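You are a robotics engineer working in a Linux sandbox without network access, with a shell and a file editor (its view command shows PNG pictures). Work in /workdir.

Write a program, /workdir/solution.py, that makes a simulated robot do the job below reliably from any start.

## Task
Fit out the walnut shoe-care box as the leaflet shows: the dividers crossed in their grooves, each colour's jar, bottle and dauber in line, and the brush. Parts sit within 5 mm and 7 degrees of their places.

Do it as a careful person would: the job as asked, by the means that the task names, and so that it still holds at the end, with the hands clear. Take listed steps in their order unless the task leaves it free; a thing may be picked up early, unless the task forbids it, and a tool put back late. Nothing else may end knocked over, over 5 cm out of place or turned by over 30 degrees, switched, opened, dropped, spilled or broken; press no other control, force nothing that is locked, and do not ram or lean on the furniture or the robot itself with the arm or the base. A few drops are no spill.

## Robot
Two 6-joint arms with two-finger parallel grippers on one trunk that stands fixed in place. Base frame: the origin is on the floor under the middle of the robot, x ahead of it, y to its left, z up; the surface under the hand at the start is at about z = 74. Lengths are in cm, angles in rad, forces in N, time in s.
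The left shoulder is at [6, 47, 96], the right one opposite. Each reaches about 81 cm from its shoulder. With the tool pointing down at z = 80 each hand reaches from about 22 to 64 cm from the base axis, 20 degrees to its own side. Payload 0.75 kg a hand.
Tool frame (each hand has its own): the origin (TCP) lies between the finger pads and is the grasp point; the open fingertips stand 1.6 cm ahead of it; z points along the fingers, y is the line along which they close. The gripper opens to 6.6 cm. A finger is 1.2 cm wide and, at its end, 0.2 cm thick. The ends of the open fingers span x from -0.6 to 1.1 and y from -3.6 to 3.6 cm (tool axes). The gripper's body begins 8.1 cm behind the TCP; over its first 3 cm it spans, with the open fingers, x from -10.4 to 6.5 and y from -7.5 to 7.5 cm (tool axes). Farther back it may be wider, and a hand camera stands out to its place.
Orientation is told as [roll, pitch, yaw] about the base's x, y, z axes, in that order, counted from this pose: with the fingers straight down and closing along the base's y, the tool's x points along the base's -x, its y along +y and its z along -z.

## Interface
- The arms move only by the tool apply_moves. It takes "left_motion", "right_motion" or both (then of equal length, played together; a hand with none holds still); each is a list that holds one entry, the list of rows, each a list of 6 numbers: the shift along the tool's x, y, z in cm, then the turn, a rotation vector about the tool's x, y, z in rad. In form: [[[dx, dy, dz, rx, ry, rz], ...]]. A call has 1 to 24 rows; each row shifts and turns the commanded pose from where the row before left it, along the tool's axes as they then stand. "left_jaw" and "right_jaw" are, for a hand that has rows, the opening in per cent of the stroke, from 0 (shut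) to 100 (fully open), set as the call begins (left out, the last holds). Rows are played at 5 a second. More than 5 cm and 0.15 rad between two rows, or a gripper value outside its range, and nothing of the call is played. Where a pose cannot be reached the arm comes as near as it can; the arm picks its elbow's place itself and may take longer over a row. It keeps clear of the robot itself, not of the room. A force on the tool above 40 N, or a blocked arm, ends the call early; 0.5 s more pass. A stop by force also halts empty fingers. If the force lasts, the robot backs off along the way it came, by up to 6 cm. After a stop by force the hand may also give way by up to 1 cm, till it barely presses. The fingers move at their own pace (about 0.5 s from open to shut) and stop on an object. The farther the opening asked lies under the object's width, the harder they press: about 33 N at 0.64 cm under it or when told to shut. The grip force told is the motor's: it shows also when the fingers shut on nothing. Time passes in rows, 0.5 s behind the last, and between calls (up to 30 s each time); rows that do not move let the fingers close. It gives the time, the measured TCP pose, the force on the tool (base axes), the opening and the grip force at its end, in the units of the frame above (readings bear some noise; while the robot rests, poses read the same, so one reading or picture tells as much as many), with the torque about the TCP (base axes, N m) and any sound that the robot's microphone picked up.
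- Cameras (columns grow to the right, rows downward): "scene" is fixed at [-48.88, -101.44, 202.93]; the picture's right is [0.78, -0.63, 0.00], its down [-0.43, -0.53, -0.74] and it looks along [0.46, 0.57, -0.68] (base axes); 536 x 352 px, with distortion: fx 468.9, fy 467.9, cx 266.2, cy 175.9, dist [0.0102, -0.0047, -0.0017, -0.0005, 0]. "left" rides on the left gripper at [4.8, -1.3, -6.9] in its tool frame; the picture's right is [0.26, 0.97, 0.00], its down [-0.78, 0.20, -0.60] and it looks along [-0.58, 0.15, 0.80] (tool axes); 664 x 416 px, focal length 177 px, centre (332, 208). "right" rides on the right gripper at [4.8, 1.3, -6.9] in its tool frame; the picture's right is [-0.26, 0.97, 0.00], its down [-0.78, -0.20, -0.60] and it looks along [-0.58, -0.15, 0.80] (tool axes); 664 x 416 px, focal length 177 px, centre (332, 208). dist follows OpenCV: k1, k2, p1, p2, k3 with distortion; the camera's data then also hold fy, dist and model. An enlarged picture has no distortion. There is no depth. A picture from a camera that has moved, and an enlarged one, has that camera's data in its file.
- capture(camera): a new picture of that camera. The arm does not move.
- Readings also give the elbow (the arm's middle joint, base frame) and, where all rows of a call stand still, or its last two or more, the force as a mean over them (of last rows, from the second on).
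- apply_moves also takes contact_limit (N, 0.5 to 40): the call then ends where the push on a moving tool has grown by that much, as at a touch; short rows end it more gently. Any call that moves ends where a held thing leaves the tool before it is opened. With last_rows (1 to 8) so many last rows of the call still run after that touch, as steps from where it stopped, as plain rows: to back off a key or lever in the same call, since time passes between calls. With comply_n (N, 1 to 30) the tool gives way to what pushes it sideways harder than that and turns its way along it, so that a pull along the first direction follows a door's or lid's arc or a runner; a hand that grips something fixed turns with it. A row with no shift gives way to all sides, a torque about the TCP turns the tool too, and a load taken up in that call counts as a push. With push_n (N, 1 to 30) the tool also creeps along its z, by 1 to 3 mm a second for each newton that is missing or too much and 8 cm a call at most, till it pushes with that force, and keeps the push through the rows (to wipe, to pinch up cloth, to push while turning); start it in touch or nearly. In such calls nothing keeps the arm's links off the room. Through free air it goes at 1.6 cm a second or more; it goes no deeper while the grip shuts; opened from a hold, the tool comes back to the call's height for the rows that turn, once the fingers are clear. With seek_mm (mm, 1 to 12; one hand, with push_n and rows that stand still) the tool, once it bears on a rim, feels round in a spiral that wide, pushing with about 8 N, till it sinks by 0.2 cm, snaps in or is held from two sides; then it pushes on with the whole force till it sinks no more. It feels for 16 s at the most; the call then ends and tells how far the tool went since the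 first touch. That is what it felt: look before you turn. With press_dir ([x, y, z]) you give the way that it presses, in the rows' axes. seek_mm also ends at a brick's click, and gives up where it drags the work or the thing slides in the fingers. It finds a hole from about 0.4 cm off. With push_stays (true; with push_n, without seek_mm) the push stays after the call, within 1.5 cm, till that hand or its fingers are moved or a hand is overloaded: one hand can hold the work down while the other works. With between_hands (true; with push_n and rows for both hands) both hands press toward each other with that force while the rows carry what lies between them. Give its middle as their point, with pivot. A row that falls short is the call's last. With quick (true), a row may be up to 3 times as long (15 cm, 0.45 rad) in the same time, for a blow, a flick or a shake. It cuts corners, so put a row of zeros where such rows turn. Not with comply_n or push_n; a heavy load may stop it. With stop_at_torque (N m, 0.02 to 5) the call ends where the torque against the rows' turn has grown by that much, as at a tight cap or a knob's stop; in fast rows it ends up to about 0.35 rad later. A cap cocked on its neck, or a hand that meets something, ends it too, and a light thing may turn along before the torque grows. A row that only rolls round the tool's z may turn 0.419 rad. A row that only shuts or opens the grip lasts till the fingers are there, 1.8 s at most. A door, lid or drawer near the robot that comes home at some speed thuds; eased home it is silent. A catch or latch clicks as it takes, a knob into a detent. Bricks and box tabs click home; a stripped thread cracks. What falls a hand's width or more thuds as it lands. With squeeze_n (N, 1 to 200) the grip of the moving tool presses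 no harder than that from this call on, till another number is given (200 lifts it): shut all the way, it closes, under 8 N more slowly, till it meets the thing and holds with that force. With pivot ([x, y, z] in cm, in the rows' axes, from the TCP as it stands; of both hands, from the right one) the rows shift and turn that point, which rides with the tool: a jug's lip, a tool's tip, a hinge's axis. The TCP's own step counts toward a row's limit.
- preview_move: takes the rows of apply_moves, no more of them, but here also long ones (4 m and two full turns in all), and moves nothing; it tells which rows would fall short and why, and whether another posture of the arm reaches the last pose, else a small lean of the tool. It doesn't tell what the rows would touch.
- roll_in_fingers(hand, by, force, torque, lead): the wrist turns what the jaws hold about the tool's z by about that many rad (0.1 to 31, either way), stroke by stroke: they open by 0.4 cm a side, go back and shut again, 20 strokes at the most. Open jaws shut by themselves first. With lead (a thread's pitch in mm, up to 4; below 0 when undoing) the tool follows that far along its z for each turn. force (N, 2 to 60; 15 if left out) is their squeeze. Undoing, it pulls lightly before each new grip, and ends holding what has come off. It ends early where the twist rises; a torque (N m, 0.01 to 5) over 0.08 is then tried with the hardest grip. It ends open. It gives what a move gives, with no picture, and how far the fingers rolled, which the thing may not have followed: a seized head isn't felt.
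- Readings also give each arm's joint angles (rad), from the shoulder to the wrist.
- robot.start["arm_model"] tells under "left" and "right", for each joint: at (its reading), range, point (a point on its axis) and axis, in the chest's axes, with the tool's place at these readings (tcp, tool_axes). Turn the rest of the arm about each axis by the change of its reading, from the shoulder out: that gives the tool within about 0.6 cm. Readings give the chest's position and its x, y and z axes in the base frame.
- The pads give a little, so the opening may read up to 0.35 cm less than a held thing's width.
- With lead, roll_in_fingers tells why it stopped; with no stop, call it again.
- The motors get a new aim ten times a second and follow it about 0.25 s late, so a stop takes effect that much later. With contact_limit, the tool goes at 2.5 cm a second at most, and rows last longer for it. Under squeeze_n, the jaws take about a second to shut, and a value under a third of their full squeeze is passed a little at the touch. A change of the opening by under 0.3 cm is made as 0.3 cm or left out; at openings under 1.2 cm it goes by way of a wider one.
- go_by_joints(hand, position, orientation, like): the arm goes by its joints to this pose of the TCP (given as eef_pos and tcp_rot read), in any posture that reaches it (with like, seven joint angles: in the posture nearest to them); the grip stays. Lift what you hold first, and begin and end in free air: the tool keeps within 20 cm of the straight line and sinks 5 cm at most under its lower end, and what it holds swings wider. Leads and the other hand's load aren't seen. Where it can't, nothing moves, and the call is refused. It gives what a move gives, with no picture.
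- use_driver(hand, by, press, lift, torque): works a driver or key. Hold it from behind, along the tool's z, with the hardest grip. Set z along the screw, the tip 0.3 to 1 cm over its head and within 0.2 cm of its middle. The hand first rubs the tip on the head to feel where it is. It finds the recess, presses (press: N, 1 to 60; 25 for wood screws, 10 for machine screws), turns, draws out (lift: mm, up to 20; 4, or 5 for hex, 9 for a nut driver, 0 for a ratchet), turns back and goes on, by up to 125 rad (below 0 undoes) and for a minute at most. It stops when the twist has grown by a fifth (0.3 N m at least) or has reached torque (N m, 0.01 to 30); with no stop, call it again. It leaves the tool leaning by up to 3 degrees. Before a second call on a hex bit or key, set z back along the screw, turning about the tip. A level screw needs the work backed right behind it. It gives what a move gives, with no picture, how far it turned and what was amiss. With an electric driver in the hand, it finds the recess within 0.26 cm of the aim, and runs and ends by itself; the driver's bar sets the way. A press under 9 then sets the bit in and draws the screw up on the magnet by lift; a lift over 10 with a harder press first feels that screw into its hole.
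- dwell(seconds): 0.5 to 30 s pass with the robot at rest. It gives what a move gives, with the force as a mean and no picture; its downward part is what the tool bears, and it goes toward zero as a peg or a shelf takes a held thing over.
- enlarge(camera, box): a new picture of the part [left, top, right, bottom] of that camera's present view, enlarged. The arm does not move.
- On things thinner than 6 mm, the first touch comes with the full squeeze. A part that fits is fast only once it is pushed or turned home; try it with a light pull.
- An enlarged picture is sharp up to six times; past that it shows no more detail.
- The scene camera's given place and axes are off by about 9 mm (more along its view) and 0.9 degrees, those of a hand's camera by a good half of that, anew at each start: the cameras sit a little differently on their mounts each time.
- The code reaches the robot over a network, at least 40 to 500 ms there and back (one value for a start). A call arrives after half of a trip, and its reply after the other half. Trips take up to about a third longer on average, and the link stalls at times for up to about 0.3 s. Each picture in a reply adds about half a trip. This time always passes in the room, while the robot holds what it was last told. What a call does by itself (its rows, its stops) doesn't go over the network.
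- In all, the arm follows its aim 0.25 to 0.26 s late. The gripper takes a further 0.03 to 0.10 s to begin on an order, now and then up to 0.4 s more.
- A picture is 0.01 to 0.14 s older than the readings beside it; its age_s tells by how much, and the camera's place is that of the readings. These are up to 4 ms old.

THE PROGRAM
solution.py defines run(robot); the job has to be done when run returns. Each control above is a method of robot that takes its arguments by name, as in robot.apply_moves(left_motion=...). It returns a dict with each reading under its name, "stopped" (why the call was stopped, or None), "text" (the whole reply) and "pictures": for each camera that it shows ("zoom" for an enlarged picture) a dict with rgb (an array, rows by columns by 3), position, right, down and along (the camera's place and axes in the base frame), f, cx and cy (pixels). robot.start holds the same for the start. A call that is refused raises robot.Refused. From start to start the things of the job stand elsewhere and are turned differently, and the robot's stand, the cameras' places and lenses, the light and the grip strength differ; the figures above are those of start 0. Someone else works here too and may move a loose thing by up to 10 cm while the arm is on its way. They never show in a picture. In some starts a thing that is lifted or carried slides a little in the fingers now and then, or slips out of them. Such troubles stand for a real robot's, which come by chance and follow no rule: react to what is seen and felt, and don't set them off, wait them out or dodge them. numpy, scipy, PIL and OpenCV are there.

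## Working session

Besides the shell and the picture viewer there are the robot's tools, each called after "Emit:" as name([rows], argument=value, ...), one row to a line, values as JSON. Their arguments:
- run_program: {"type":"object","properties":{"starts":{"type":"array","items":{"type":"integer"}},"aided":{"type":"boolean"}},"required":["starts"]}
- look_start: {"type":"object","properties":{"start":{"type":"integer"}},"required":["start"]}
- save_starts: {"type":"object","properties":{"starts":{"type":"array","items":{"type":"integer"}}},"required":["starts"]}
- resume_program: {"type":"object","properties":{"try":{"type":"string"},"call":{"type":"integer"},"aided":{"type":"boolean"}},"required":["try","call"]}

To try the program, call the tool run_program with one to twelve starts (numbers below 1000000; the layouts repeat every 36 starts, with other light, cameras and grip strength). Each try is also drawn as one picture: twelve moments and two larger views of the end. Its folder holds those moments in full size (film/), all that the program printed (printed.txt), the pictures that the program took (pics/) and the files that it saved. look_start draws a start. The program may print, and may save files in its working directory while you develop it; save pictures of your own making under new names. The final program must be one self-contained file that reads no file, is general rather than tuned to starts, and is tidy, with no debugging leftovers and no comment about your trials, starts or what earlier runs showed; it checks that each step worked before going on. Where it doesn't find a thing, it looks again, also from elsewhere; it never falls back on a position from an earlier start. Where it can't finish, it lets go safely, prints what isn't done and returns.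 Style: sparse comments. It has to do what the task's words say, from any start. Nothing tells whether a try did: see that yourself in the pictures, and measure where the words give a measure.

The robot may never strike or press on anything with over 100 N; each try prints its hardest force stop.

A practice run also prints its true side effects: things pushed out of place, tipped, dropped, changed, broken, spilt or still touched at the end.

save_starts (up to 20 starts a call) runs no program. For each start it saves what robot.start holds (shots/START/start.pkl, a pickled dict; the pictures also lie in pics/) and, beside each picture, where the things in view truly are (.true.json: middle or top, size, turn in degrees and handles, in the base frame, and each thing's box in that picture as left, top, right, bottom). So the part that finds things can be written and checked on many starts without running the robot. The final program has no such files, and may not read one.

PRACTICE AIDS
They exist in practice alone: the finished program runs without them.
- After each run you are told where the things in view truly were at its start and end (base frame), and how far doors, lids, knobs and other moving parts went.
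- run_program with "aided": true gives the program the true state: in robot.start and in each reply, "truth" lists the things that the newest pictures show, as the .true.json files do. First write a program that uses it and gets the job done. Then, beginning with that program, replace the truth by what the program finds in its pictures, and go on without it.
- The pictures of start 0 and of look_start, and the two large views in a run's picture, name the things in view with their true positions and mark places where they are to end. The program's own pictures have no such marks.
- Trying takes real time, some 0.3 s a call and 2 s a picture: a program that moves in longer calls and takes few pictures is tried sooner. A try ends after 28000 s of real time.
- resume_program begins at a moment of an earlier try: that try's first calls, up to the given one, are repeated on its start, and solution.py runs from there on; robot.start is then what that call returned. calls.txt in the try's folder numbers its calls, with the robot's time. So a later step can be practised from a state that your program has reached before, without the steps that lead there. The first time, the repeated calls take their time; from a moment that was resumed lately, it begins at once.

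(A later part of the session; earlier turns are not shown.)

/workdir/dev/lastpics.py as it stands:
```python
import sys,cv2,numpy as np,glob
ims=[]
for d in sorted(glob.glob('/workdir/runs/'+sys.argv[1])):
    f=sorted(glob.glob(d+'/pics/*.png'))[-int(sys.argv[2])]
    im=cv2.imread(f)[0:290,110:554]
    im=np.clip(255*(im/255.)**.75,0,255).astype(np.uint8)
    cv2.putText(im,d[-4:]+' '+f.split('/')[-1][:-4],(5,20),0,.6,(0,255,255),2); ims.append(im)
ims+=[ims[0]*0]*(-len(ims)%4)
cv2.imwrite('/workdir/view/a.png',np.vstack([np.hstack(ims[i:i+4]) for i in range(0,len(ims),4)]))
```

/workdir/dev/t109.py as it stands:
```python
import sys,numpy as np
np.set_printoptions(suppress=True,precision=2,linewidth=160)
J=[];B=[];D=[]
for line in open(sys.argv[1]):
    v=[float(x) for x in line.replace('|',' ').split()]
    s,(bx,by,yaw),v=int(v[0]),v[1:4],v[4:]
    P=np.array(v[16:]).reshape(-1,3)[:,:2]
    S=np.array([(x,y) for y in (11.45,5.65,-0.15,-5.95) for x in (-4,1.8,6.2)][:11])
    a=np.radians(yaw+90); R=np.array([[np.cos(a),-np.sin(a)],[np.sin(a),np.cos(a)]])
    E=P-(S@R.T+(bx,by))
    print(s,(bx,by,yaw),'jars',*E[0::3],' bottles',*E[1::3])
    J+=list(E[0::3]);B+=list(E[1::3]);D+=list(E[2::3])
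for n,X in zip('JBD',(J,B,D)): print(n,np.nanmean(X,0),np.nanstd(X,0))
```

```bash
cd /workdir && cat > e081.txt <<'EOF'
3263|52.1 1.1 -89|50.9 3.8 76.7 -89|51.0 3.9 76.7 1 51.1 -2.0 76.7 -179 50.8 9.6 76.7 -179|47.9 12.5 77.6 53.8 12.7 79.2 58.1 12.7 80.2 48.1 6.5 77.6 53.9 6.8 79.2 58.2 6.9 80.2 47.9 1.0 77.6 53.9 0.9 79.2 58.3 1.1 80.2|48.3 -5.0 77.6 54.1 -5.0 79.2
3264|46.1 2.7 -91|45.0 5.5 76.7 -91|45.0 -0.3 76.7 179 45.0 5.5 76.7 179 45.1 11.3 76.7 -1|42.3 14.1 77.6 48.0 14.1 79.2 52.4 14.0 80.2 42.1 8.3 77.6 48.1 8.3 79.2 52.4 8.3 80.2 42.1 2.5 77.6 47.9 2.5 79.2 52.3 2.4 80.2|42.2 -3.2 77.6 47.9 -3.4 79.2
3265|42.9 0.7 -88|41.7 3.4 76.7 -88|42.0 -2.4 76.7 2 41.7 3.4 76.7 -178 41.6 9.2 76.7 -178|38.6 12.1 77.6 44.5 12.1 79.2 48.9 12.4 80.2 38.7 6.2 77.6 44.7 6.4 79.2 48.9 6.6 80.2 38.9 0.5 77.6 44.7 0.6 79.2 49.2 0.7 80.2|39.2 -5.4 77.6 45.0 -5.3 79.2
3266|51.3 -9.9 -92|50.4 -7.1 76.7 -92|50.1 -12.9 76.7 -2 50.4 -7.1 76.7 178 50.6 -1.3 76.7 178|47.9 1.8 77.6 53.6 1.3 79.2 58.1 1.2 80.2 47.6 -4.3 77.6 53.4 -4.4 79.2 57.7 -4.5 80.2 47.3 -9.9 77.6 53.0 -10.3 79.2 57.5 -10.3 80.2|47.1 -15.6 77.6 53.0 -16.0 79.2
3267|46.8 -12.8 -91|45.8 -10.0 76.7 -91|45.6 -15.8 76.7 -1 45.8 -10.0 76.7 179 45.9 -4.2 76.7 -1|43.3 -1.2 77.6 48.9 -1.3 79.2 53.2 -1.5 80.2 42.9 -6.9 77.6 48.8 -7.3 79.2 53.2 -7.3 80.2 42.7 -12.9 77.6 48.7 -12.9 79.2 53.1 -13.1 80.2|42.6 -18.6 77.6 48.5 -18.7 79.2
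3268|41.5 -7.1 -91|40.4 -4.3 76.7 -91|40.3 -10.1 76.7 -1 40.4 -4.3 76.7 179 40.5 1.5 76.7 179|37.6 4.5 77.6 43.3 4.5 79.2 47.9 4.4 80.2 37.6 -1.3 77.6 43.5 -1.5 79.2 47.8 -1.5 80.2 37.7 -7.3 77.6 43.4 -7.4 79.2 47.6 -7.3 80.2|37.3 -12.9 77.6 43.4 -13.2 79.2
3269|51.5 1.8 -90|50.4 4.6 76.7 -90|50.4 -1.3 76.7 0 50.4 4.6 76.7 0 50.4 10.4 76.7 180|47.7 13.1 77.6 53.3 13.3 79.2 57.8 13.3 80.2 47.6 7.4 77.6 53.5 7.3 79.2 57.7 7.4 80.2 47.5 1.5 77.6 53.6 1.7 79.2 57.8 1.6 80.2|47.7 -4.3 77.6 53.6 -4.2 79.2
3270|41.9 -12.6 -89|40.8 -9.8 76.7 -89|40.8 -15.7 76.7 1 40.8 -9.8 76.7 1 40.7 -4.0 76.7 -179|37.8 -1.3 77.6 43.5 -1.1 79.2 47.9 -1.0 80.2 37.7 -6.9 77.6 43.8 -7.0 79.2 48.0 -6.9 80.2 38.1 -13.0 77.6 43.6 -12.6 79.2 48.1 -12.6 80.2|37.8 -18.5 77.6 43.9 -18.4 79.2
3271|40.9 -1.2 -93|40.0 1.6 76.7 -93|39.6 -4.2 76.7 -3 40.0 1.6 76.7 177 40.3 7.4 76.7 177|37.7 10.5 77.6 43.6 10.1 79.2 47.8 9.9 80.2 37.2 4.8 77.6 43.3 4.3 79.2 47.5 4.1 80.2 37.0 -1.2 77.6 42.8 -1.5 79.2 47.1 -1.7 80.2|36.8 -6.9 77.6 42.5 -7.2 79.2
3272|47.7 -3.2 -89.5|46.6 -0.5 76.7 -90|46.7 -6.3 76.7 1 46.6 -0.5 76.7 -179 46.6 5.3 76.7 0|43.8 8.1 77.6 49.4 8.2 79.2 53.9 8.3 80.2 43.9 2.3 77.6 49.7 2.4 79.2 54.0 2.5 80.2 43.8 -3.6 77.6 49.6 -3.4 79.2 53.9 -3.3 80.2|43.9 -9.2 77.6 49.9 -9.3 79.2
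3273|48.8 -3.1 89|49.8 -5.9 76.7 -91|49.8 -5.9 76.7 179 49.8 -11.6 76.7 -1 50.0 -0.1 76.7 179|52.4 -14.4 77.6 46.8 -14.6 79.2 42.3 -14.4 80.2 52.7 -8.9 77.6 47.2 -8.8 79.2 42.5 -8.5 80.2 52.8 -3.1 77.6 47.2 -2.9 79.2 42.5 -2.7 80.2|52.9 2.7 77.6 47.4 2.9 79.2
3274|42.1 -8.3 -88|40.9 -5.6 76.7 -88|41.1 -11.4 76.7 2 40.9 -5.6 76.7 2 40.8 0.2 76.7 -178|37.9 3.2 77.6 43.5 3.2 79.2 48.0 3.3 80.2 38.1 -2.9 77.6 43.9 -2.7 79.2 48.1 -2.4 80.2 38.3 -8.7 77.6 43.9 -8.5 79.2 48.4 -8.2 80.2|38.4 -14.5 77.6 44.2 -14.2 79.2
EOF
sed -i 's/-89.5|/-89|/' e081.txt
python3 dev/endcheck.py < e081.txt; python3 dev/t109.py e081.txt | tail -3; python3 dev/lastpics.py '081_*' 1; cp view/a.png view/a1.png; python3 dev/lastpics.py '081_*' 2; cp view/a.png view/a2.png
```

```text
3263 True True [(0.21, 'blue bottle'), (0.21, 'brown jar'), (0.24, 'red jar')] divider turn 0.0
3264 True True [(0.16, 'blue bottle'), (0.16, 'brown jar'), (0.21, 'blue jar')] divider turn 0.0
3265 True True [(0.2, 'brown bottle'), (0.21, 'black dauber'), (0.23, 'black bottle')] divider turn 0.0
3266 True True [(0.22, 'brown jar'), (0.24, 'black jar'), (0.24, 'black dauber')] divider turn 0.0
3267 True True [(0.16, 'brown bottle'), (0.19, 'brown jar'), (0.31, 'black jar')] divider turn 0.0
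3268 True True [(0.24, 'blue bottle'), (0.24, 'red jar'), (0.27, 'black bottle')] divider turn 0.0
3269 True True [(0.25, 'black jar'), (0.3, 'blue bottle'), (0.3, 'red bottle')] divider turn 0.0
3270 True True [(0.21, 'brown bottle'), (0.24, 'blue jar'), (0.27, 'red jar')] divider turn 0.0
3271 True True [(0.21, 'blue jar'), (0.31, 'black bottle'), (0.31, 'brown bottle')] divider turn 0.0
3272 True True [(0.31, 'brown jar'), (0.31, 'black jar'), (0.35, 'blue bottle')] divider turn 1.0
3273 True True [(0.3, 'blue bottle'), (0.3, 'black jar'), (0.31, 'brown bottle')] divider turn 0.0
3274 True True [(0.23, 'red jar'), (0.23, 'brown jar'), (0.28, 'black jar')] divider turn 0.0
J [ 0.06 -0.01] [0.13 0.11]
B [ 0.11 -0.04] [0.12 0.09]
D [0.04 0.  ] [0.08 0.06]
```

View /workdir/view/a1.png

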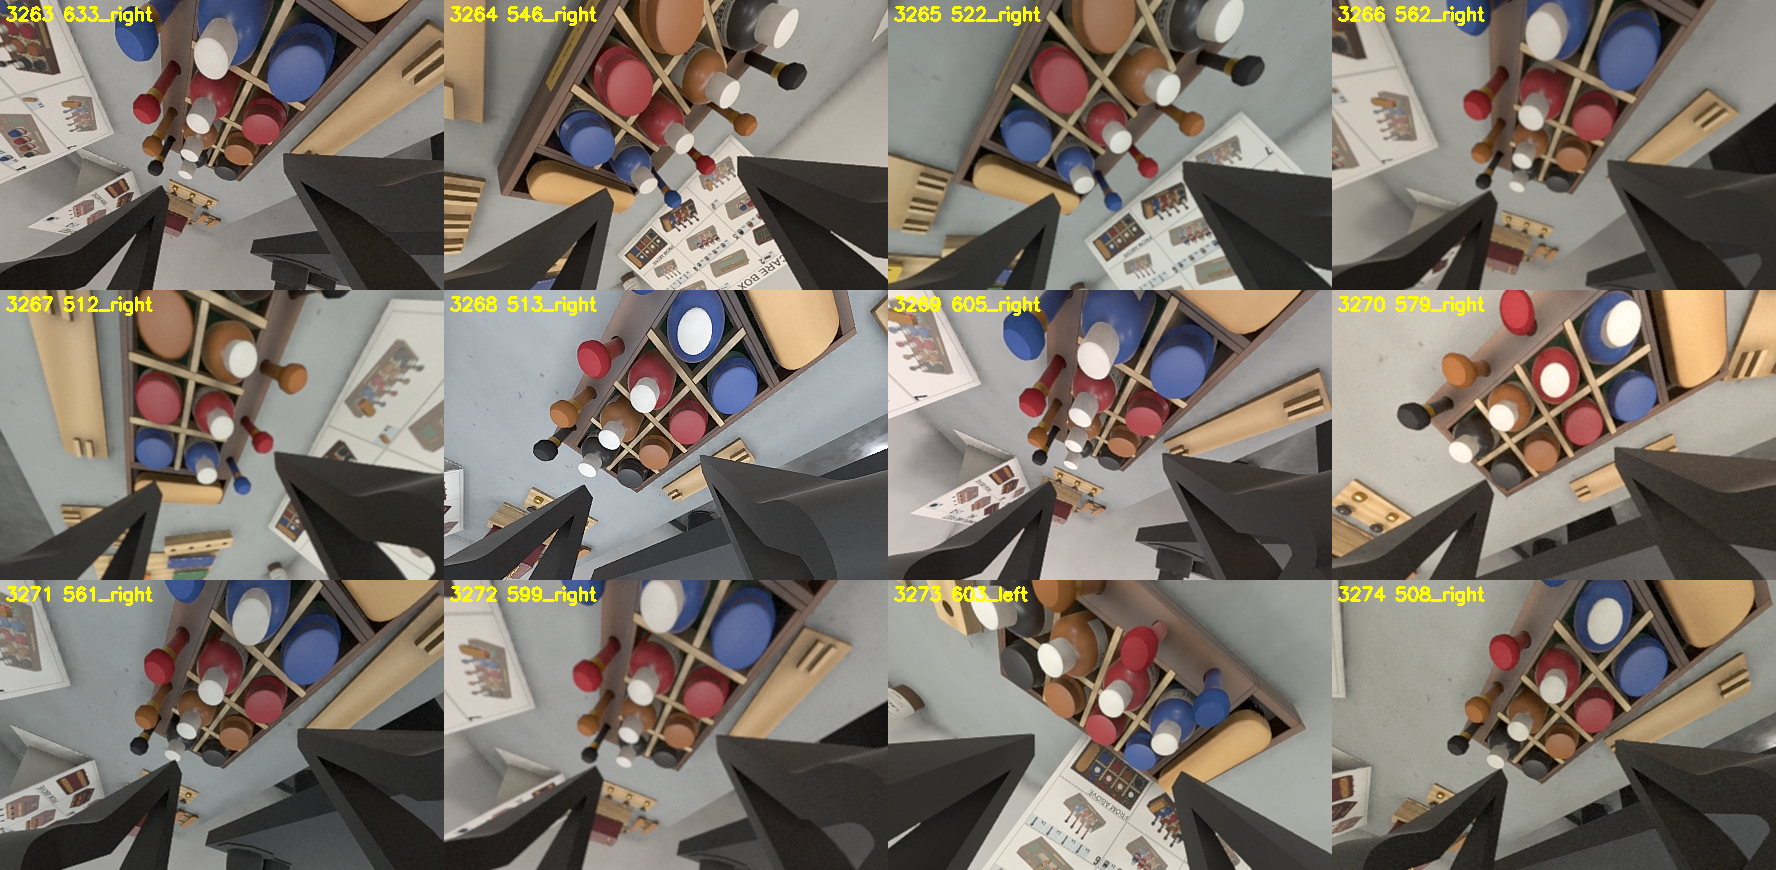

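View /workdir/view/a2.png

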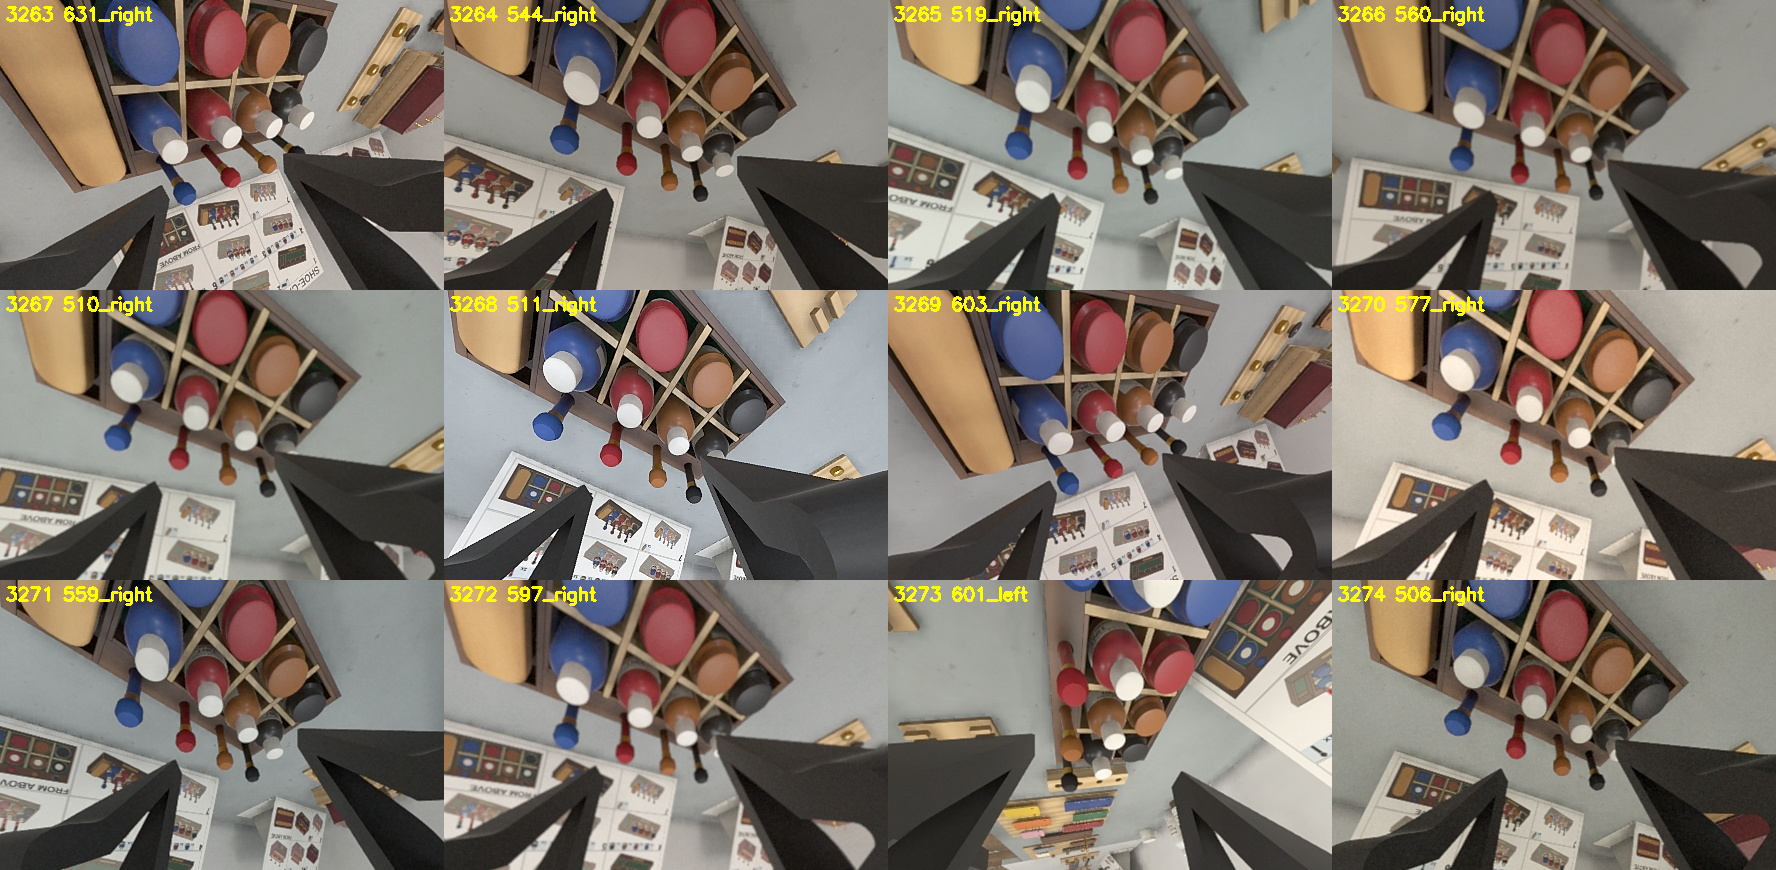

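Emit:
run_program(starts=[3275,3276,3277,3278,3280,3281,3282,3283,3284,3285,3286,3287])

```text
start 3275: the program ran to its end; ended at 928 s after 496 calls; force stops 0; side effects: none; picture: runs/082_start3275/film.png
truly, at the start (base frame, cm): walnut shoe-care box middle [48.5, -8.2, 76.2], turned -90.0 degrees; long divider middle [33.7, -13.9, 76.5], turned -99.0 degrees; short divider middle [37.8, -30.5, 76.5], turned 1.0 degrees; short divider middle [37.9, -34.7, 76.5], turned 1.0 degrees; short divider middle [38.0, -38.9, 76.5], turned 1.0 degrees; black polish jar middle [46.9, 14.9, 76.6], turned -92.0 degrees; black tint bottle middle [28.4, 6.0, 78.2], turned -25.0 degrees; black dauber middle [64.7, -39.2, 79.8], turned -107.0 degrees; brown polish jar middle [38.0, 13.8, 76.6], turned -91.0 degrees; brown tint bottle middle [56.9, 21.5, 78.2], turned 147.0 degrees; brown dauber middle [56.6, -36.8, 79.8], turned -107.0 degrees; red polish jar middle [62.3, 10.9, 76.6], turned -55.0 degrees; red tint bottle middle [32.2, 27.1, 78.2], turned -57.0 degrees; red dauber middle [52.6, -35.6, 79.8], turned -107.0 degrees; blue polish jar middle [43.7, 25.4, 76.6], turned -131.0 degrees; blue tint bottle middle [69.6, 21.0, 78.2], turned -45.0 degrees
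truly, at the end (base frame, cm): walnut shoe-care box middle [48.2, -8.4, 76.2], turned -90.0 degrees; long divider middle [47.1, -5.6, 76.7], turned -90.0 degrees; short divider middle [47.2, -11.5, 76.7], turned 0.0 degrees; short divider middle [47.2, -5.6, 76.7], turned 0.0 degrees; short divider middle [47.1, 0.2, 76.7], turned 180.0 degrees; black polish jar middle [44.4, 2.9, 77.6], turned -106.0 degrees; black tint bottle middle [50.0, 3.0, 79.2], turned -54.0 degrees; black dauber middle [54.5, 3.1, 80.2], turned -136.0 degrees; brown polish jar middle [44.3, -2.7, 77.6], turned -151.0 degrees; brown tint bottle middle [50.2, -2.9, 79.2], turned 87.0 degrees; brown dauber middle [54.4, -2.7, 80.2], turned -31.0 degrees; red polish jar middle [44.3, -8.8, 77.6], turned -85.0 degrees; red tint bottle middle [50.3, -8.5, 79.2], turned 153.0 degrees; red dauber middle [54.5, -8.5, 80.2], turned -61.0 degrees; blue polish jar middle [44.2, -14.3, 77.6], turned 94.0 degrees; blue tint bottle middle [50.2, -14.1, 79.2], turned -90.0 degrees
The box is fitted out.

start 3276: the program ran to its end; ended at 1344 s after 693 calls; force stops 0; side effects: none; picture: runs/082_start3276/film.png
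truly, at the start (base frame, cm): walnut shoe-care box middle [43.0, -8.1, 76.2], turned -90.0 degrees; long divider middle [25.8, -10.9, 76.5], turned -94.0 degrees; short divider middle [28.1, -32.3, 76.5], turned -3.0 degrees; short divider middle [27.8, -36.5, 76.5], turned -3.0 degrees; short divider middle [27.6, -40.7, 76.5], turned -3.0 degrees; black polish jar middle [56.8, -21.6, 76.6], turned 23.0 degrees; black tint bottle middle [25.5, 10.1, 78.2], turned 83.0 degrees; black dauber middle [54.5, -39.0, 79.8], turned -81.0 degrees; brown polish jar middle [30.6, 20.2, 76.6], turned 4.0 degrees; brown tint bottle middle [53.9, 16.6, 78.2], turned 4.0 degrees; brown dauber middle [46.2, -40.2, 79.8], turned -81.0 degrees; red polish jar middle [58.2, 5.3, 76.6], turned 99.0 degrees; red tint bottle middle [27.1, 31.8, 78.2], turned -30.0 degrees; red dauber middle [42.1, -40.9, 79.8], turned -81.0 degrees; blue polish jar middle [42.8, 13.6, 76.6], turned 11.0 degrees; blue tint bottle middle [37.3, 22.5, 78.2], turned -10.0 degrees
truly, at the end (base frame, cm): walnut shoe-care box middle [42.8, -8.1, 76.2], turned -89.0 degrees; long divider middle [41.7, -5.3, 76.7], turned 91.0 degrees; short divider middle [41.7, -11.2, 76.7], turned 0.0 degrees; short divider middle [41.7, -5.3, 76.7], turned -179.0 degrees; short divider middle [41.6, 0.5, 76.7], turned 1.0 degrees; black polish jar middle [38.9, 3.3, 77.6], turned 40.0 degrees; black tint bottle middle [44.3, 3.4, 79.2], turned 54.0 degrees; black dauber middle [48.9, 3.4, 80.2], turned -5.0 degrees; brown polish jar middle [38.7, -2.5, 77.6], turned -58.0 degrees; brown tint bottle middle [44.6, -2.6, 79.2], turned -26.0 degrees; brown dauber middle [48.9, -2.3, 80.2], turned -5.0 degrees; red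 polish jar middle [38.8, -8.4, 77.6], turned 86.0 degrees; red tint bottle middle [44.6, -8.6, 79.2], turned -179.0 degrees; red dauber middle [49.1, -8.2, 80.2], turned -20.0 degrees; blue polish jar middle [38.7, -14.3, 77.6], turned -107.0 degrees; blue tint bottle middle [44.6, -14.0, 79.2], turned -159.0 degrees
Recovering: the brown jar isn't where it was.
Recovering: stopped in row 5 (right hand): the held thing left the tool.
Recovering: stopped in row 7 (right hand): the held thing left the tool.
Recovering: the fingers missed the brush.
Recovering: the fingers missed the brush.
Recovering: the fingers missed the brush.
Recovering: the fingers missed the brush.
The box is fitted out.

start 3277: the program ran to its end; ended at 1019 s after 489 calls; force stops 0; side effects: none; picture: runs/082_start3277/film.png
truly, at the start (base frame, cm): walnut shoe-care box middle [42.5, -3.6, 76.2], turned -82.0 degrees; long divider middle [26.3, -1.4, 76.5], turned -86.0 degrees; short divider middle [31.1, -25.8, 76.5], turned 11.0 degrees; short divider middle [31.9, -29.9, 76.5], turned 11.0 degrees; short divider middle [32.7, -34.0, 76.5], turned 11.0 degrees; black polish jar middle [42.1, 17.6, 76.6], turned -109.0 degrees; black tint bottle middle [31.1, 25.7, 78.2], turned 136.0 degrees; black dauber middle [56.8, -31.3, 79.8], turned -72.0 degrees; brown polish jar middle [26.9, 15.7, 76.6], turned 118.0 degrees; brown tint bottle middle [66.6, 21.1, 78.2], turned 167.0 degrees; brown dauber middle [48.8, -33.9, 79.8], turned -72.0 degrees; red polish jar middle [56.8, 5.2, 76.6], turned -18.0 degrees; red tint bottle middle [25.2, 33.7, 78.2], turned 83.0 degrees; red dauber middle [44.8, -35.2, 79.8], turned -72.0 degrees; blue polish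 jar middle [51.7, 25.7, 76.6], turned -166.0 degrees; blue tint bottle middle [40.8, 28.8, 78.2], turned 119.0 degrees
truly, at the end (base frame, cm): walnut shoe-care box middle [42.6, -3.6, 76.2], turned -83.0 degrees; long divider middle [41.2, -1.0, 76.7], turned -83.0 degrees; short divider middle [41.9, -6.7, 76.7], turned 8.0 degrees; short divider middle [41.2, -1.0, 76.7], turned -172.0 degrees; short divider middle [40.4, 4.7, 76.7], turned -173.0 degrees; black polish jar middle [37.2, 7.1, 77.6], turned -117.0 degrees; black tint bottle middle [42.8, 8.0, 79.2], turned 129.0 degrees; brown polish jar middle [37.8, 1.5, 77.6], turned 99.0 degrees; brown tint bottle middle [44.0, 2.3, 79.2], turned 160.0 degrees; brown dauber middle [48.0, 2.9, 80.2], turned 56.0 degrees; red polish jar middle [38.7, -4.4, 77.6], turned 4.0 degrees; red tint bottle middle [44.4, -3.3, 79.2], turned -60.0 degrees; red dauber middle [48.7, -3.0, 80.2], turned -5.0 degrees; blue polish jar middle [39.4, -10.1, 77.6], turned 66.0 degrees; blue tint bottle middle [45.3, -9.3, 79.2], turned -40.0 degrees; blue dauber middle [49.5, -8.6, 80.2], turned -49.0 degrees
Recovering: stopped in row 5 (left hand): the held thing left the tool.
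Recovering: the box isn't where it was.
The box is fitted out.

start 3278: the program ran to its end; ended at 1003 s after 519 calls; force stops 0; side effects: none; picture: runs/082_start3278/film.png
truly, at the start (base frame, cm): walnut shoe-care box middle [43.7, -3.3, 76.2], turned -90.0 degrees; long divider middle [27.1, -9.9, 76.5], turned -77.0 degrees; short divider middle [29.0, -26.2, 76.5], turned 11.0 degrees; short divider middle [29.8, -30.3, 76.5], turned 11.0 degrees; short divider middle [30.6, -34.4, 76.5], turned 11.0 degrees; black polish jar middle [56.1, 5.8, 76.6], turned 167.0 degrees; black tint bottle middle [27.1, 26.4, 78.2], turned -138.0 degrees; black dauber middle [54.2, -31.9, 79.8], turned -77.0 degrees; brown polish jar middle [27.6, 16.0, 76.6], turned -70.0 degrees; brown tint bottle middle [53.7, 27.0, 78.2], turned -90.0 degrees; brown dauber middle [46.1, -33.9, 79.8], turned -77.0 degrees; red polish jar middle [55.8, 19.1, 76.6], turned -69.0 degrees; red tint bottle middle [28.3, 37.6, 78.2], turned -85.0 degrees; red dauber middle [42.0, -34.8, 79.8], turned -77.0 degrees; blue polish jar middle [37.5, 18.1, 76.6], turned -69.0 degrees; blue tint bottle middle [45.0, 26.9, 78.2], turned 148.0 degrees
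truly, at the end (base frame, cm): walnut shoe-care box middle [43.7, -3.2, 76.2], turned -90.0 degrees; long divider middle [42.5, -0.5, 76.7], turned -90.0 degrees; short divider middle [42.6, -6.2, 76.7], turned 0.0 degrees; short divider middle [42.5, -0.4, 76.7], turned -180.0 degrees; short divider middle [42.6, 5.4, 76.7], turned -180.0 degrees; black polish jar middle [39.6, 8.1, 77.6], turned 122.0 degrees; black tint bottle middle [45.5, 8.3, 79.2], turned -77.0 degrees; black dauber middle [49.9, 8.3, 80.2], turned -136.0 degrees; brown polish jar middle [39.7, 2.4, 77.6], turned -25.0 degrees; brown tint bottle middle [45.5, 2.6, 79.2], turned -104.0 degrees; brown dauber middle [49.8, 2.4, 80.2], turned -137.0 degrees; red polish jar middle [39.7, -3.1, 77.6], turned -98.0 degrees; red tint bottle middle [45.5, -3.4, 79.2], turned 20.0 degrees; red dauber middle [49.8, -3.3, 80.2], turned -1.0 degrees; blue polish jar middle [39.8, -9.2, 77.6], turned 37.0 degrees; blue tint bottle middle [45.5, -9.1, 79.2], turned -121.0 degrees
Recovering: stopped in row 6 (left hand): the held thing left the tool.
The box is fitted out.

start 3280: the program ran to its end; ended at 896 s after 469 calls; force stops 0; side effects: none; picture: runs/082_start3280/film.png
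truly, at the start (base frame, cm): walnut shoe-care box middle [44.2, -5.4, 76.2], turned -90.0 degrees; long divider middle [26.7, -4.9, 76.5], turned -97.0 degrees; short divider middle [28.0, -23.7, 76.5], turned -3.0 degrees; short divider middle [27.8, -27.8, 76.5], turned -3.0 degrees; short divider middle [27.6, -32.0, 76.5], turned -3.0 degrees; black polish jar middle [56.7, 4.5, 76.6], turned 119.0 degrees; black tint bottle middle [47.4, 23.8, 78.2], turned 92.0 degrees; black dauber middle [53.3, -26.9, 79.8], turned -88.0 degrees; brown polish jar middle [25.6, 18.1, 76.6], turned -12.0 degrees; brown tint bottle middle [47.2, 14.7, 78.2], turned -76.0 degrees; brown dauber middle [44.9, -27.3, 79.8], turned -88.0 degrees; red polish jar middle [55.0, 15.4, 76.6], turned -33.0 degrees; red tint bottle middle [30.2, 30.4, 78.2], turned -2.0 degrees; red dauber middle [40.7, -27.4, 79.8], turned -88.0 degrees; blue polish jar middle [36.6, 16.2, 76.6], turned -62.0 degrees; blue tint bottle middle [56.2, 24.4, 78.2], turned -21.0 degrees
truly, at the end (base frame, cm): walnut shoe-care box middle [44.2, -5.4, 76.2], turned -90.0 degrees; long divider middle [43.1, -2.7, 76.7], turned -90.0 degrees; short divider middle [43.1, -8.5, 76.7], turned 0.0 degrees; short divider middle [43.1, -2.7, 76.7], turned -180.0 degrees; short divider middle [43.0, 3.1, 76.7], turned -180.0 degrees; black polish jar middle [40.1, 5.9, 77.6], turned 45.0 degrees; black tint bottle middle [46.0, 5.9, 79.2], turned 78.0 degrees; black dauber middle [50.3, 6.1, 80.2], turned -147.0 degrees; brown polish jar middle [40.2, 0.1, 77.6], turned 63.0 degrees; brown tint bottle middle [46.1, 0.2, 79.2], turned -61.0 degrees; brown dauber middle [50.4, 0.3, 80.2], turned -132.0 degrees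; red polish jar middle [40.2, -5.6, 77.6], turned -123.0 degrees; red tint bottle middle [46.1, -5.7, 79.2], turned 89.0 degrees; red dauber middle [50.3, -5.6, 80.2], turned -103.0 degrees; blue polish jar middle [40.2, -11.4, 77.6], turned 44.0 degrees; blue tint bottle middle [46.1, -11.3, 79.2], turned 25.0 degrees
The box is fitted out.

start 3281: the program ran to its end; ended at 1060 s after 583 calls; force stops 0; side effects: none; picture: runs/082_start3281/film.png
truly, at the start (base frame, cm): walnut shoe-care box middle [48.3, -8.7, 76.2], turned 96.0 degrees; long divider middle [26.7, -7.3, 76.5], turned -89.0 degrees; short divider middle [29.5, -30.2, 76.5], turned -13.0 degrees; short divider middle [28.5, -34.2, 76.5], turned -13.0 degrees; short divider middle [27.6, -38.3, 76.5], turned -13.0 degrees; black polish jar middle [38.7, 15.4, 76.6], turned -133.0 degrees; black tint bottle middle [39.6, 23.9, 78.2], turned 46.0 degrees; black dauber middle [55.6, -40.0, 79.8], turned -92.0 degrees; brown polish jar middle [34.5, 5.8, 76.6], turned -83.0 degrees; brown tint bottle middle [47.5, 25.9, 78.2], turned -108.0 degrees; brown dauber middle [47.2, -39.8, 79.8], turned -92.0 degrees; red polish jar middle [58.6, 11.7, 76.6], turned -100.0 degrees; red tint bottle middle [56.7, 29.4, 78.2], turned 78.0 degrees; red dauber middle [43.0, -39.7, 79.8], turned -92.0 degrees; blue polish jar middle [58.4, 21.9, 76.6], turned 171.0 degrees; blue tint bottle middle [26.5, 25.6, 78.2], turned 40.0 degrees
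truly, at the end (base frame, cm): walnut shoe-care box middle [48.5, -8.9, 76.2], turned 95.0 degrees; long divider middle [49.8, -11.5, 76.7], turned -85.0 degrees; short divider middle [50.3, -17.3, 76.7], turned 5.0 degrees; short divider middle [49.8, -11.5, 76.7], turned -174.0 degrees; short divider middle [49.3, -5.7, 76.7], turned -175.0 degrees; black polish jar middle [53.5, -19.9, 77.6], turned 112.0 degrees; black tint bottle middle [47.6, -20.3, 79.2], turned -10.0 degrees; black dauber middle [43.3, -20.9, 80.2], turned -72.0 degrees; brown polish jar middle [52.9, -13.9, 77.6], turned -93.0 degrees; brown tint bottle middle [47.4, -14.8, 79.2], turned 122.0 degrees; brown dauber middle [42.9, -15.1, 80.2], turned -57.0 degrees; red polish jar middle [52.4, -8.2, 77.6], turned -125.0 degrees; red tint bottle middle [46.8, -9.0, 79.2], turned -37.0 degrees; red dauber middle [42.2, -9.2, 80.2], turned -57.0 degrees; blue polish jar middle [51.9, -2.7, 77.6], turned 100.0 degrees; blue tint bottle middle [46.2, -3.2, 79.2], turned -75.0 degrees
Recovering: the red jar doesn't go down.
The box is fitted out.

start 3282: the program ran to its end; ended at 1076 s after 556 calls; force stops 0; side effects: none; picture: runs/082_start3282/film.png
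truly, at the start (base frame, cm): walnut shoe-care box middle [52.4, 1.3, 76.2], turned -89.0 degrees; long divider middle [36.6, -0.2, 76.5], turned -105.0 degrees; short divider middle [39.0, -18.4, 76.5], turned -5.0 degrees; short divider middle [38.7, -22.6, 76.5], turned -5.0 degrees; short divider middle [38.3, -26.8, 76.5], turned -5.0 degrees; black polish jar middle [55.9, 23.3, 76.6], turned -120.0 degrees; black tint bottle middle [45.4, 34.1, 78.2], turned -127.0 degrees; black dauber middle [63.0, -28.7, 79.8], turned -100.0 degrees; brown polish jar middle [35.2, 25.6, 76.6], turned -97.0 degrees; brown tint bottle middle [67.1, 11.8, 78.2], turned -172.0 degrees; brown dauber middle [54.8, -27.3, 79.8], turned -100.0 degrees; red polish jar middle [65.1, 34.8, 76.6], turned 49.0 degrees; red tint bottle middle [64.0, 22.9, 78.2], turned -175.0 degrees; red dauber middle [50.6, -26.6, 79.8], turned -100.0 degrees; blue polish jar middle [47.3, 23.3, 76.6], turned -53.0 degrees; blue tint bottle middle [67.6, -7.9, 78.2], turned -101.0 degrees
truly, at the end (base frame, cm): walnut shoe-care box middle [52.3, 1.3, 76.2], turned -89.0 degrees; long divider middle [51.1, 4.0, 76.7], turned -89.0 degrees; short divider middle [51.2, -1.8, 76.7], turned -179.0 degrees; short divider middle [51.2, 4.1, 76.7], turned 1.0 degrees; short divider middle [51.0, 9.8, 76.7], turned -179.0 degrees; black polish jar middle [48.1, 12.7, 77.6], turned -134.0 degrees; black tint bottle middle [53.8, 12.8, 79.2], turned -110.0 degrees; black dauber middle [58.3, 12.8, 80.2], turned 172.0 degrees; brown polish jar middle [48.4, 6.8, 77.6], turned -35.0 degrees; brown tint bottle middle [54.0, 6.8, 79.2], turned 144.0 degrees; brown dauber middle [58.4, 7.1, 80.2], turned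 -53.0 degrees; red polish jar middle [48.4, 1.1, 77.6], turned 36.0 degrees; red tint bottle middle [54.3, 1.2, 79.2], turned -173.0 degrees; red dauber middle [58.5, 1.2, 80.2], turned 6.0 degrees; blue polish jar middle [48.5, -4.7, 77.6], turned 24.0 degrees; blue tint bottle middle [54.5, -4.7, 79.2], turned -55.0 degrees
The box is fitted out.

start 3283: the program ran to its end; ended at 941 s after 464 calls; force stops 0; side effects: none; picture: runs/082_start3283/film.png
truly, at the start (base frame, cm): walnut shoe-care box middle [49.5, -2.4, 76.2], turned -87.0 degrees; long divider middle [33.4, -6.3, 76.5], turned -102.0 degrees; short divider middle [38.9, -23.7, 76.5], turned -21.0 degrees; short divider middle [37.4, -27.7, 76.5], turned -21.0 degrees; short divider middle [35.9, -31.6, 76.5], turned -21.0 degrees; black polish jar middle [52.4, 20.3, 76.6], turned -84.0 degrees; black tint bottle middle [41.1, 30.1, 78.2], turned 111.0 degrees; black dauber middle [61.1, -35.0, 79.8], turned -88.0 degrees; brown polish jar middle [30.8, 13.5, 76.6], turned -79.0 degrees; brown tint bottle middle [51.5, 30.2, 78.2], turned 159.0 degrees; brown dauber middle [52.7, -35.3, 79.8], turned -88.0 degrees; red polish jar middle [62.9, -5.3, 76.6], turned 168.0 degrees; red tint bottle middle [62.6, 20.5, 78.2], turned 61.0 degrees; red dauber middle [48.5, -35.5, 79.8], turned -88.0 degrees; blue polish jar middle [44.8, 18.3, 76.6], turned -48.0 degrees; blue tint bottle middle [32.1, 25.1, 78.2], turned 96.0 degrees
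truly, at the end (base frame, cm): walnut shoe-care box middle [49.3, -2.4, 76.2], turned -87.0 degrees; long divider middle [48.1, 0.3, 76.7], turned -87.0 degrees; short divider middle [48.4, -5.5, 76.7], turned 3.0 degrees; short divider middle [48.1, 0.3, 76.7], turned 3.0 degrees; short divider middle [47.7, 6.1, 76.7], turned 3.0 degrees; black polish jar middle [44.7, 8.8, 77.6], turned -96.0 degrees; black tint bottle middle [50.5, 9.2, 79.2], turned 54.0 degrees; black dauber middle [54.8, 9.5, 80.2], turned -143.0 degrees; brown polish jar middle [45.0, 3.0, 77.6], turned -121.0 degrees; brown tint bottle middle [50.9, 3.2, 79.2], turned 102.0 degrees; brown dauber middle [55.2, 3.7, 80.2], turned 36.0 degrees; red polish jar middle [45.5, -2.8, 77.6], turned -115.0 degrees; red tint bottle middle [51.2, -2.4, 79.2], turned 19.0 degrees; blue polish jar middle [45.6, -8.7, 77.6], turned -180.0 degrees; blue tint bottle middle [51.6, -8.4, 79.2], turned -51.0 degrees; blue dauber middle [55.9, -8.0, 80.2], turned -100.0 degrees
The box is fitted out.

start 3284: the program ran to its end; ended at 980 s after 518 calls; force stops 0; side effects: none; picture: runs/082_start3284/film.png
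truly, at the start (base frame, cm): walnut shoe-care box middle [48.4, 1.7, 76.2], turned -109.0 degrees; long divider middle [30.1, -2.1, 76.5], turned -73.0 degrees; short divider middle [32.9, -19.2, 76.5], turned 3.0 degrees; short divider middle [33.1, -23.4, 76.5], turned 3.0 degrees; short divider middle [33.3, -27.6, 76.5], turned 3.0 degrees; black polish jar middle [45.5, 26.1, 76.6], turned 83.0 degrees; black tint bottle middle [37.6, 32.4, 78.2], turned 92.0 degrees; black dauber middle [58.3, -26.5, 79.8], turned -80.0 degrees; brown polish jar middle [25.2, 18.3, 76.6], turned -113.0 degrees; brown tint bottle middle [67.9, 29.0, 78.2], turned -145.0 degrees; brown dauber middle [50.0, -28.0, 79.8], turned -80.0 degrees; red polish jar middle [56.9, 23.1, 76.6], turned -7.0 degrees; red tint bottle middle [37.7, 24.5, 78.2], turned -75.0 degrees; red dauber middle [45.8, -28.7, 79.8], turned -80.0 degrees; blue polish jar middle [26.2, 38.8, 76.6], turned 63.0 degrees; blue tint bottle middle [46.1, 35.5, 78.2], turned -168.0 degrees
truly, at the end (base frame, cm): walnut shoe-care box middle [48.4, 1.7, 76.2], turned -109.0 degrees; long divider middle [48.2, 4.6, 76.7], turned -108.0 degrees; short divider middle [46.4, -0.8, 76.7], turned 161.0 degrees; short divider middle [50.1, 10.1, 76.7], turned 161.0 degrees; short divider middle [48.2, 4.6, 76.7], turned 162.0 degrees; black polish jar middle [48.1, 13.7, 77.6], turned 64.0 degrees; black tint bottle middle [53.7, 11.9, 79.2], turned 28.0 degrees; black dauber middle [57.8, 10.6, 80.2], turned -9.0 degrees; brown polish jar middle [46.3, 8.3, 77.6], turned -163.0 degrees; brown tint bottle middle [51.9, 6.5, 79.2], turned -149.0 degrees; brown dauber middle [56.1, 5.0, 80.2], turned 21.0 degrees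; red polish jar middle [44.6, 2.8, 77.6], turned -26.0 degrees; red tint bottle middle [50.2, 0.9, 79.2], turned 161.0 degrees; red dauber middle [54.3, -0.4, 80.2], turned -174.0 degrees; blue polish jar middle [42.9, -2.7, 77.6], turned -106.0 degrees; blue tint bottle middle [48.3, -4.7, 79.2], turned 53.0 degrees
The box is fitted out.

start 3285: the program ran to its end; ended at 935 s after 480 calls; force stops 0; side effects: none; picture: runs/082_start3285/film.png
truly, at the start (base frame, cm): walnut shoe-care box middle [40.5, -13.6, 76.2], turned -90.0 degrees; long divider middle [27.3, -15.9, 76.5], turned -88.0 degrees; short divider middle [31.2, -33.6, 76.5], turned -2.0 degrees; short divider middle [31.1, -37.8, 76.5], turned -2.0 degrees; short divider middle [31.0, -42.0, 76.5], turned -2.0 degrees; black polish jar middle [51.5, 11.8, 76.6], turned -26.0 degrees; black tint bottle middle [30.9, 9.4, 78.2], turned -177.0 degrees; black dauber middle [53.2, -40.8, 79.8], turned -86.0 degrees; brown polish jar middle [43.9, 9.0, 76.6], turned 167.0 degrees; brown tint bottle middle [55.2, 4.4, 78.2], turned 80.0 degrees; brown dauber middle [44.9, -41.4, 79.8], turned -86.0 degrees; red polish jar middle [62.5, 20.6, 76.6], turned -49.0 degrees; red tint bottle middle [25.1, 20.9, 78.2], turned 14.0 degrees; red dauber middle [40.7, -41.7, 79.8], turned -86.0 degrees; blue polish jar middle [55.0, -3.9, 76.6], turned -162.0 degrees; blue tint bottle middle [39.4, 17.7, 78.2], turned 36.0 degrees
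truly, at the end (base frame, cm): walnut shoe-care box middle [40.5, -13.6, 76.2], turned -90.0 degrees; long divider middle [39.4, -10.8, 76.7], turned -90.0 degrees; short divider middle [39.4, -16.6, 76.7], turned 0.0 degrees; short divider middle [39.4, -10.9, 76.7], turned 0.0 degrees; short divider middle [39.4, -5.1, 76.7], turned 0.0 degrees; black polish jar middle [36.7, -2.4, 77.6], turned -51.0 degrees; black tint bottle middle [42.2, -2.1, 79.2], turned 154.0 degrees; black dauber middle [46.7, -2.1, 80.2], turned -40.0 degrees; brown polish jar middle [36.7, -8.0, 77.6], turned -163.0 degrees; brown tint bottle middle [42.4, -8.0, 79.2], turned 80.0 degrees; brown dauber middle [46.7, -7.9, 80.2], turned -55.0 degrees; red polish jar middle [36.8, -13.7, 77.6], turned -124.0 degrees; red tint bottle middle [42.4, -13.8, 79.2], turned 133.0 degrees; red dauber middle [46.7, -13.6, 80.2], turned -54.0 degrees; blue polish jar middle [36.7, -19.4, 77.6], turned -74.0 degrees; blue tint bottle middle [42.5, -19.5, 79.2], turned -116.0 degrees
Recovering: stopped in row 8 (left hand): the held thing left the tool.
The box is fitted out.

start 3286: the program ran to its end; ended at 1071 s after 553 calls; force stops 0; side effects: none; picture: runs/082_start3286/film.png
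truly, at the start (base frame, cm): walnut shoe-care box middle [52.7, -11.5, 76.2], turned -90.0 degrees; long divider middle [39.1, -15.8, 76.5], turned -82.0 degrees; short divider middle [39.2, -33.8, 76.5], turned 16.0 degrees; short divider middle [40.4, -37.9, 76.5], turned 16.0 degrees; short divider middle [41.6, -41.9, 76.5], turned 16.0 degrees; black polish jar middle [66.1, -20.2, 76.6], turned 80.0 degrees; black tint bottle middle [44.9, 14.5, 78.2], turned -58.0 degrees; black dauber middle [65.8, -44.2, 79.8], turned -90.0 degrees; brown polish jar middle [36.6, 9.8, 76.6], turned 14.0 degrees; brown tint bottle middle [64.8, 2.0, 78.2], turned 97.0 degrees; brown dauber middle [57.4, -44.3, 79.8], turned -90.0 degrees; red polish jar middle [67.4, -12.4, 76.6], turned -92.0 degrees; red tint bottle middle [37.8, 27.4, 78.2], turned 169.0 degrees; red dauber middle [53.2, -44.3, 79.8], turned -90.0 degrees; blue polish jar middle [71.3, 20.4, 76.6], turned -64.0 degrees; blue tint bottle middle [53.2, 13.6, 78.2], turned 41.0 degrees
truly, at the end (base frame, cm): walnut shoe-care box middle [52.7, -11.6, 76.2], turned -90.0 degrees; long divider middle [51.6, -8.8, 76.7], turned -90.0 degrees; short divider middle [51.6, -8.8, 76.7], turned 0.0 degrees; short divider middle [51.6, -3.0, 76.7], turned 180.0 degrees; short divider middle [51.6, -14.6, 76.7], turned 0.0 degrees; black polish jar middle [48.9, 0.0, 77.6], turned 123.0 degrees; black tint bottle middle [54.5, -0.1, 79.2], turned 33.0 degrees; black dauber middle [59.0, -0.2, 80.2], turned -140.0 degrees; brown polish jar middle [48.8, -5.8, 77.6], turned 0.0 degrees; brown tint bottle middle [54.7, -6.0, 79.2], turned 112.0 degrees; brown dauber middle [58.8, -6.0, 80.2], turned -134.0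 degrees; red polish jar middle [48.9, -11.8, 77.6], turned -3.0 degrees; red tint bottle middle [54.5, -11.7, 79.2], turned 126.0 degrees; red dauber middle [58.9, -11.8, 80.2], turned -105.0 degrees; blue polish jar middle [48.8, -17.4, 77.6], turned 176.0 degrees; blue tint bottle middle [54.5, -17.4, 79.2], turned 42.0 degrees
Recovering: the blue jar isn't where it was.
Recovering: stopped in row 7 (right hand): the held thing left the tool.
The box is fitted out.

start 3287: the program ran to its end; ended at 1060 s after 569 calls; force stops 0; side effects: none; picture: runs/082_start3287/film.png
truly, at the start (base frame, cm): walnut shoe-care box middle [47.1, 5.4, 76.2], turned -92.0 degrees; long divider middle [31.2, 3.3, 76.5], turned -98.0 degrees; short divider middle [35.6, -16.8, 76.5], turned 2.0 degrees; short divider middle [35.7, -21.0, 76.5], turned 2.0 degrees; short divider middle [35.8, -25.2, 76.5], turned 2.0 degrees; black polish jar middle [59.4, 32.0, 76.6], turned -62.0 degrees; black tint bottle middle [35.1, 35.9, 78.2], turned 72.0 degrees; black dauber middle [59.6, -23.4, 79.8], turned -94.0 degrees; brown polish jar middle [32.5, 47.0, 76.6], turned -132.0 degrees; brown tint bottle middle [59.6, 42.6, 78.2], turned 159.0 degrees; brown dauber middle [51.2, -22.8, 79.8], turned -94.0 degrees; red polish jar middle [62.6, 1.1, 76.6], turned -69.0 degrees; red tint bottle middle [31.5, 27.0, 78.2], turned -136.0 degrees; red dauber middle [47.0, -22.5, 79.8], turned -94.0 degrees; blue polish jar middle [49.9, 27.8, 76.6], turned -75.0 degrees; blue tint bottle middle [48.4, 38.2, 78.2], turned 134.0 degrees
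truly, at the end (base frame, cm): walnut shoe-care box middle [47.0, 5.3, 76.2], turned -92.0 degrees; long divider middle [46.0, 8.1, 76.7], turned -92.0 degrees; short divider middle [45.8, 2.3, 76.7], turned 178.0 degrees; short divider middle [46.0, 8.0, 76.7], turned 178.0 degrees; short divider middle [46.2, 13.9, 76.7], turned 177.0 degrees; black polish jar middle [43.5, 17.0, 77.6], turned -79.0 degrees; black tint bottle middle [49.1, 16.8, 79.2], turned 54.0 degrees; black dauber middle [53.7, 16.5, 80.2], turned 9.0 degrees; brown polish jar middle [43.2, 11.2, 77.6], turned -179.0 degrees; brown tint bottle middle [49.0, 11.0, 79.2], turned 127.0 degrees; brown dauber middle [53.5, 10.7, 80.2], turned -37.0 degrees; red polish jar middle [42.9, 5.1, 77.6], turned 4.0 degrees; red tint bottle middle [48.8, 5.0, 79.2], turned 146.0 degrees; red dauber middle [53.2, 4.9, 80.2], turned 24.0 degrees; blue polish jar middle [42.8, -0.4, 77.6], turned -138.0 degrees; blue tint bottle middle [48.8, -0.7, 79.2], turned 41.0 degrees
Recovering: the red dauber can't be put down as it is held.
The box is fitted out.
```

```bash
cd /workdir && cmp solution.py final_078.py && echo same; sed -n 1,22p solution.py; echo ...; grep -n "print(\|open(\|pickle\|dbg\|truth\|import \|sleep" solution.py | cut -c1-150; echo; grep -n "#" solution.py | cut -c1-170; tail -6 solution.py
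```

```text
same
"""Fits out the shoe-care box: dividers, jars, bottles, daubers, brush. Lengths in cm."""
import collections
import functools
import itertools
import math

import cv2
import numpy as np
from scipy.spatial.transform import Rotation

TABLE = 74.0
UP = np.array([0.0, 0.0, 1.0])
DOWN_TOOL = np.diag([-1.0, 1.0, -1.0])
HANDS = ("left", "right")
RNG = np.random.default_rng(0)


# ---------------------------------------------------------------- geometry

def unit(v):
    v = np.asarray(v, float)
    return v / np.maximum(np.linalg.norm(v, axis=-1, keepdims=True), 1e-12)
...
2:import collections
3:import functools
4:import itertools
5:import math
7:import cv2
8:import numpy as np
9:from scipy.spatial.transform import Rotation
2193:                print("Recovering: %s." % str(mishap).split(";")[0])
2200:            print("The box wasn't found.")
2204:            print("Not in place:", ", ".join(missing))
2206:            print("The box is fitted out." if STEPS[-1] in self.checked else "The last check of the box is missing.")

18:# ---------------------------------------------------------------- geometry
110:# ---------------------------------------------------------------- shapes
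234:# The box's frame: x towards the rail with the holes, y away from the brush bay, z from the table.
329:# The fingers' middle lies beside the TCP by PAD along the tool's x; their ends are TIP ahead of it.
370:# ---------------------------------------------------------------- pictures and fitting
373:# Shades of each material beside a table of the colour above, the first two as lit from the top, and the leeway of their hue.
608:# ---------------------------------------------------------------- arms
614:DECK = np.array([14.0, 82.0])  # x and z of the front edge of the robot's own body
694:        self.error = np.zeros(12)  # joint offsets, the fingers' shift, the camera's turn
695:        self.band = np.array([1.4, 23, 5, 1.5, 4, 2]) / 1000  # half of what each joint's friction swallows
873:# ---------------------------------------------------------------- what is where
1200:# ---------------------------------------------------------------- the bench as the pictures show it
1214:        self.searches, self.drags = SEARCHES, DRAGS  # how many are left
1215:        self.vain = []  # where it was reached for in vain
1216:        self.ousted = []  # the racks in whose place it lies
1230:        self.first = []  # the survey's pictures
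1570:# ---------------------------------------------------------------- planning
1572:LIFT, STAGE = 4.4, 9.0  # how far a part is raised after a pick, and from how far a hand comes to take one over
1573:HANDOVER, LAST_RESORT = 12.0, 25.0  # costs; the last resort is a grasp in which the gripper may graze something
1574:SPREAD = 5.8  # fingertips this far apart miss a divider's slots
1848:# ---------------------------------------------------------------- the job
        else:
            print("The box is fitted out." if STEPS[-1] in self.checked else "The last check of the box is missing.")


def run(robot):
    Job(robot).run()
```

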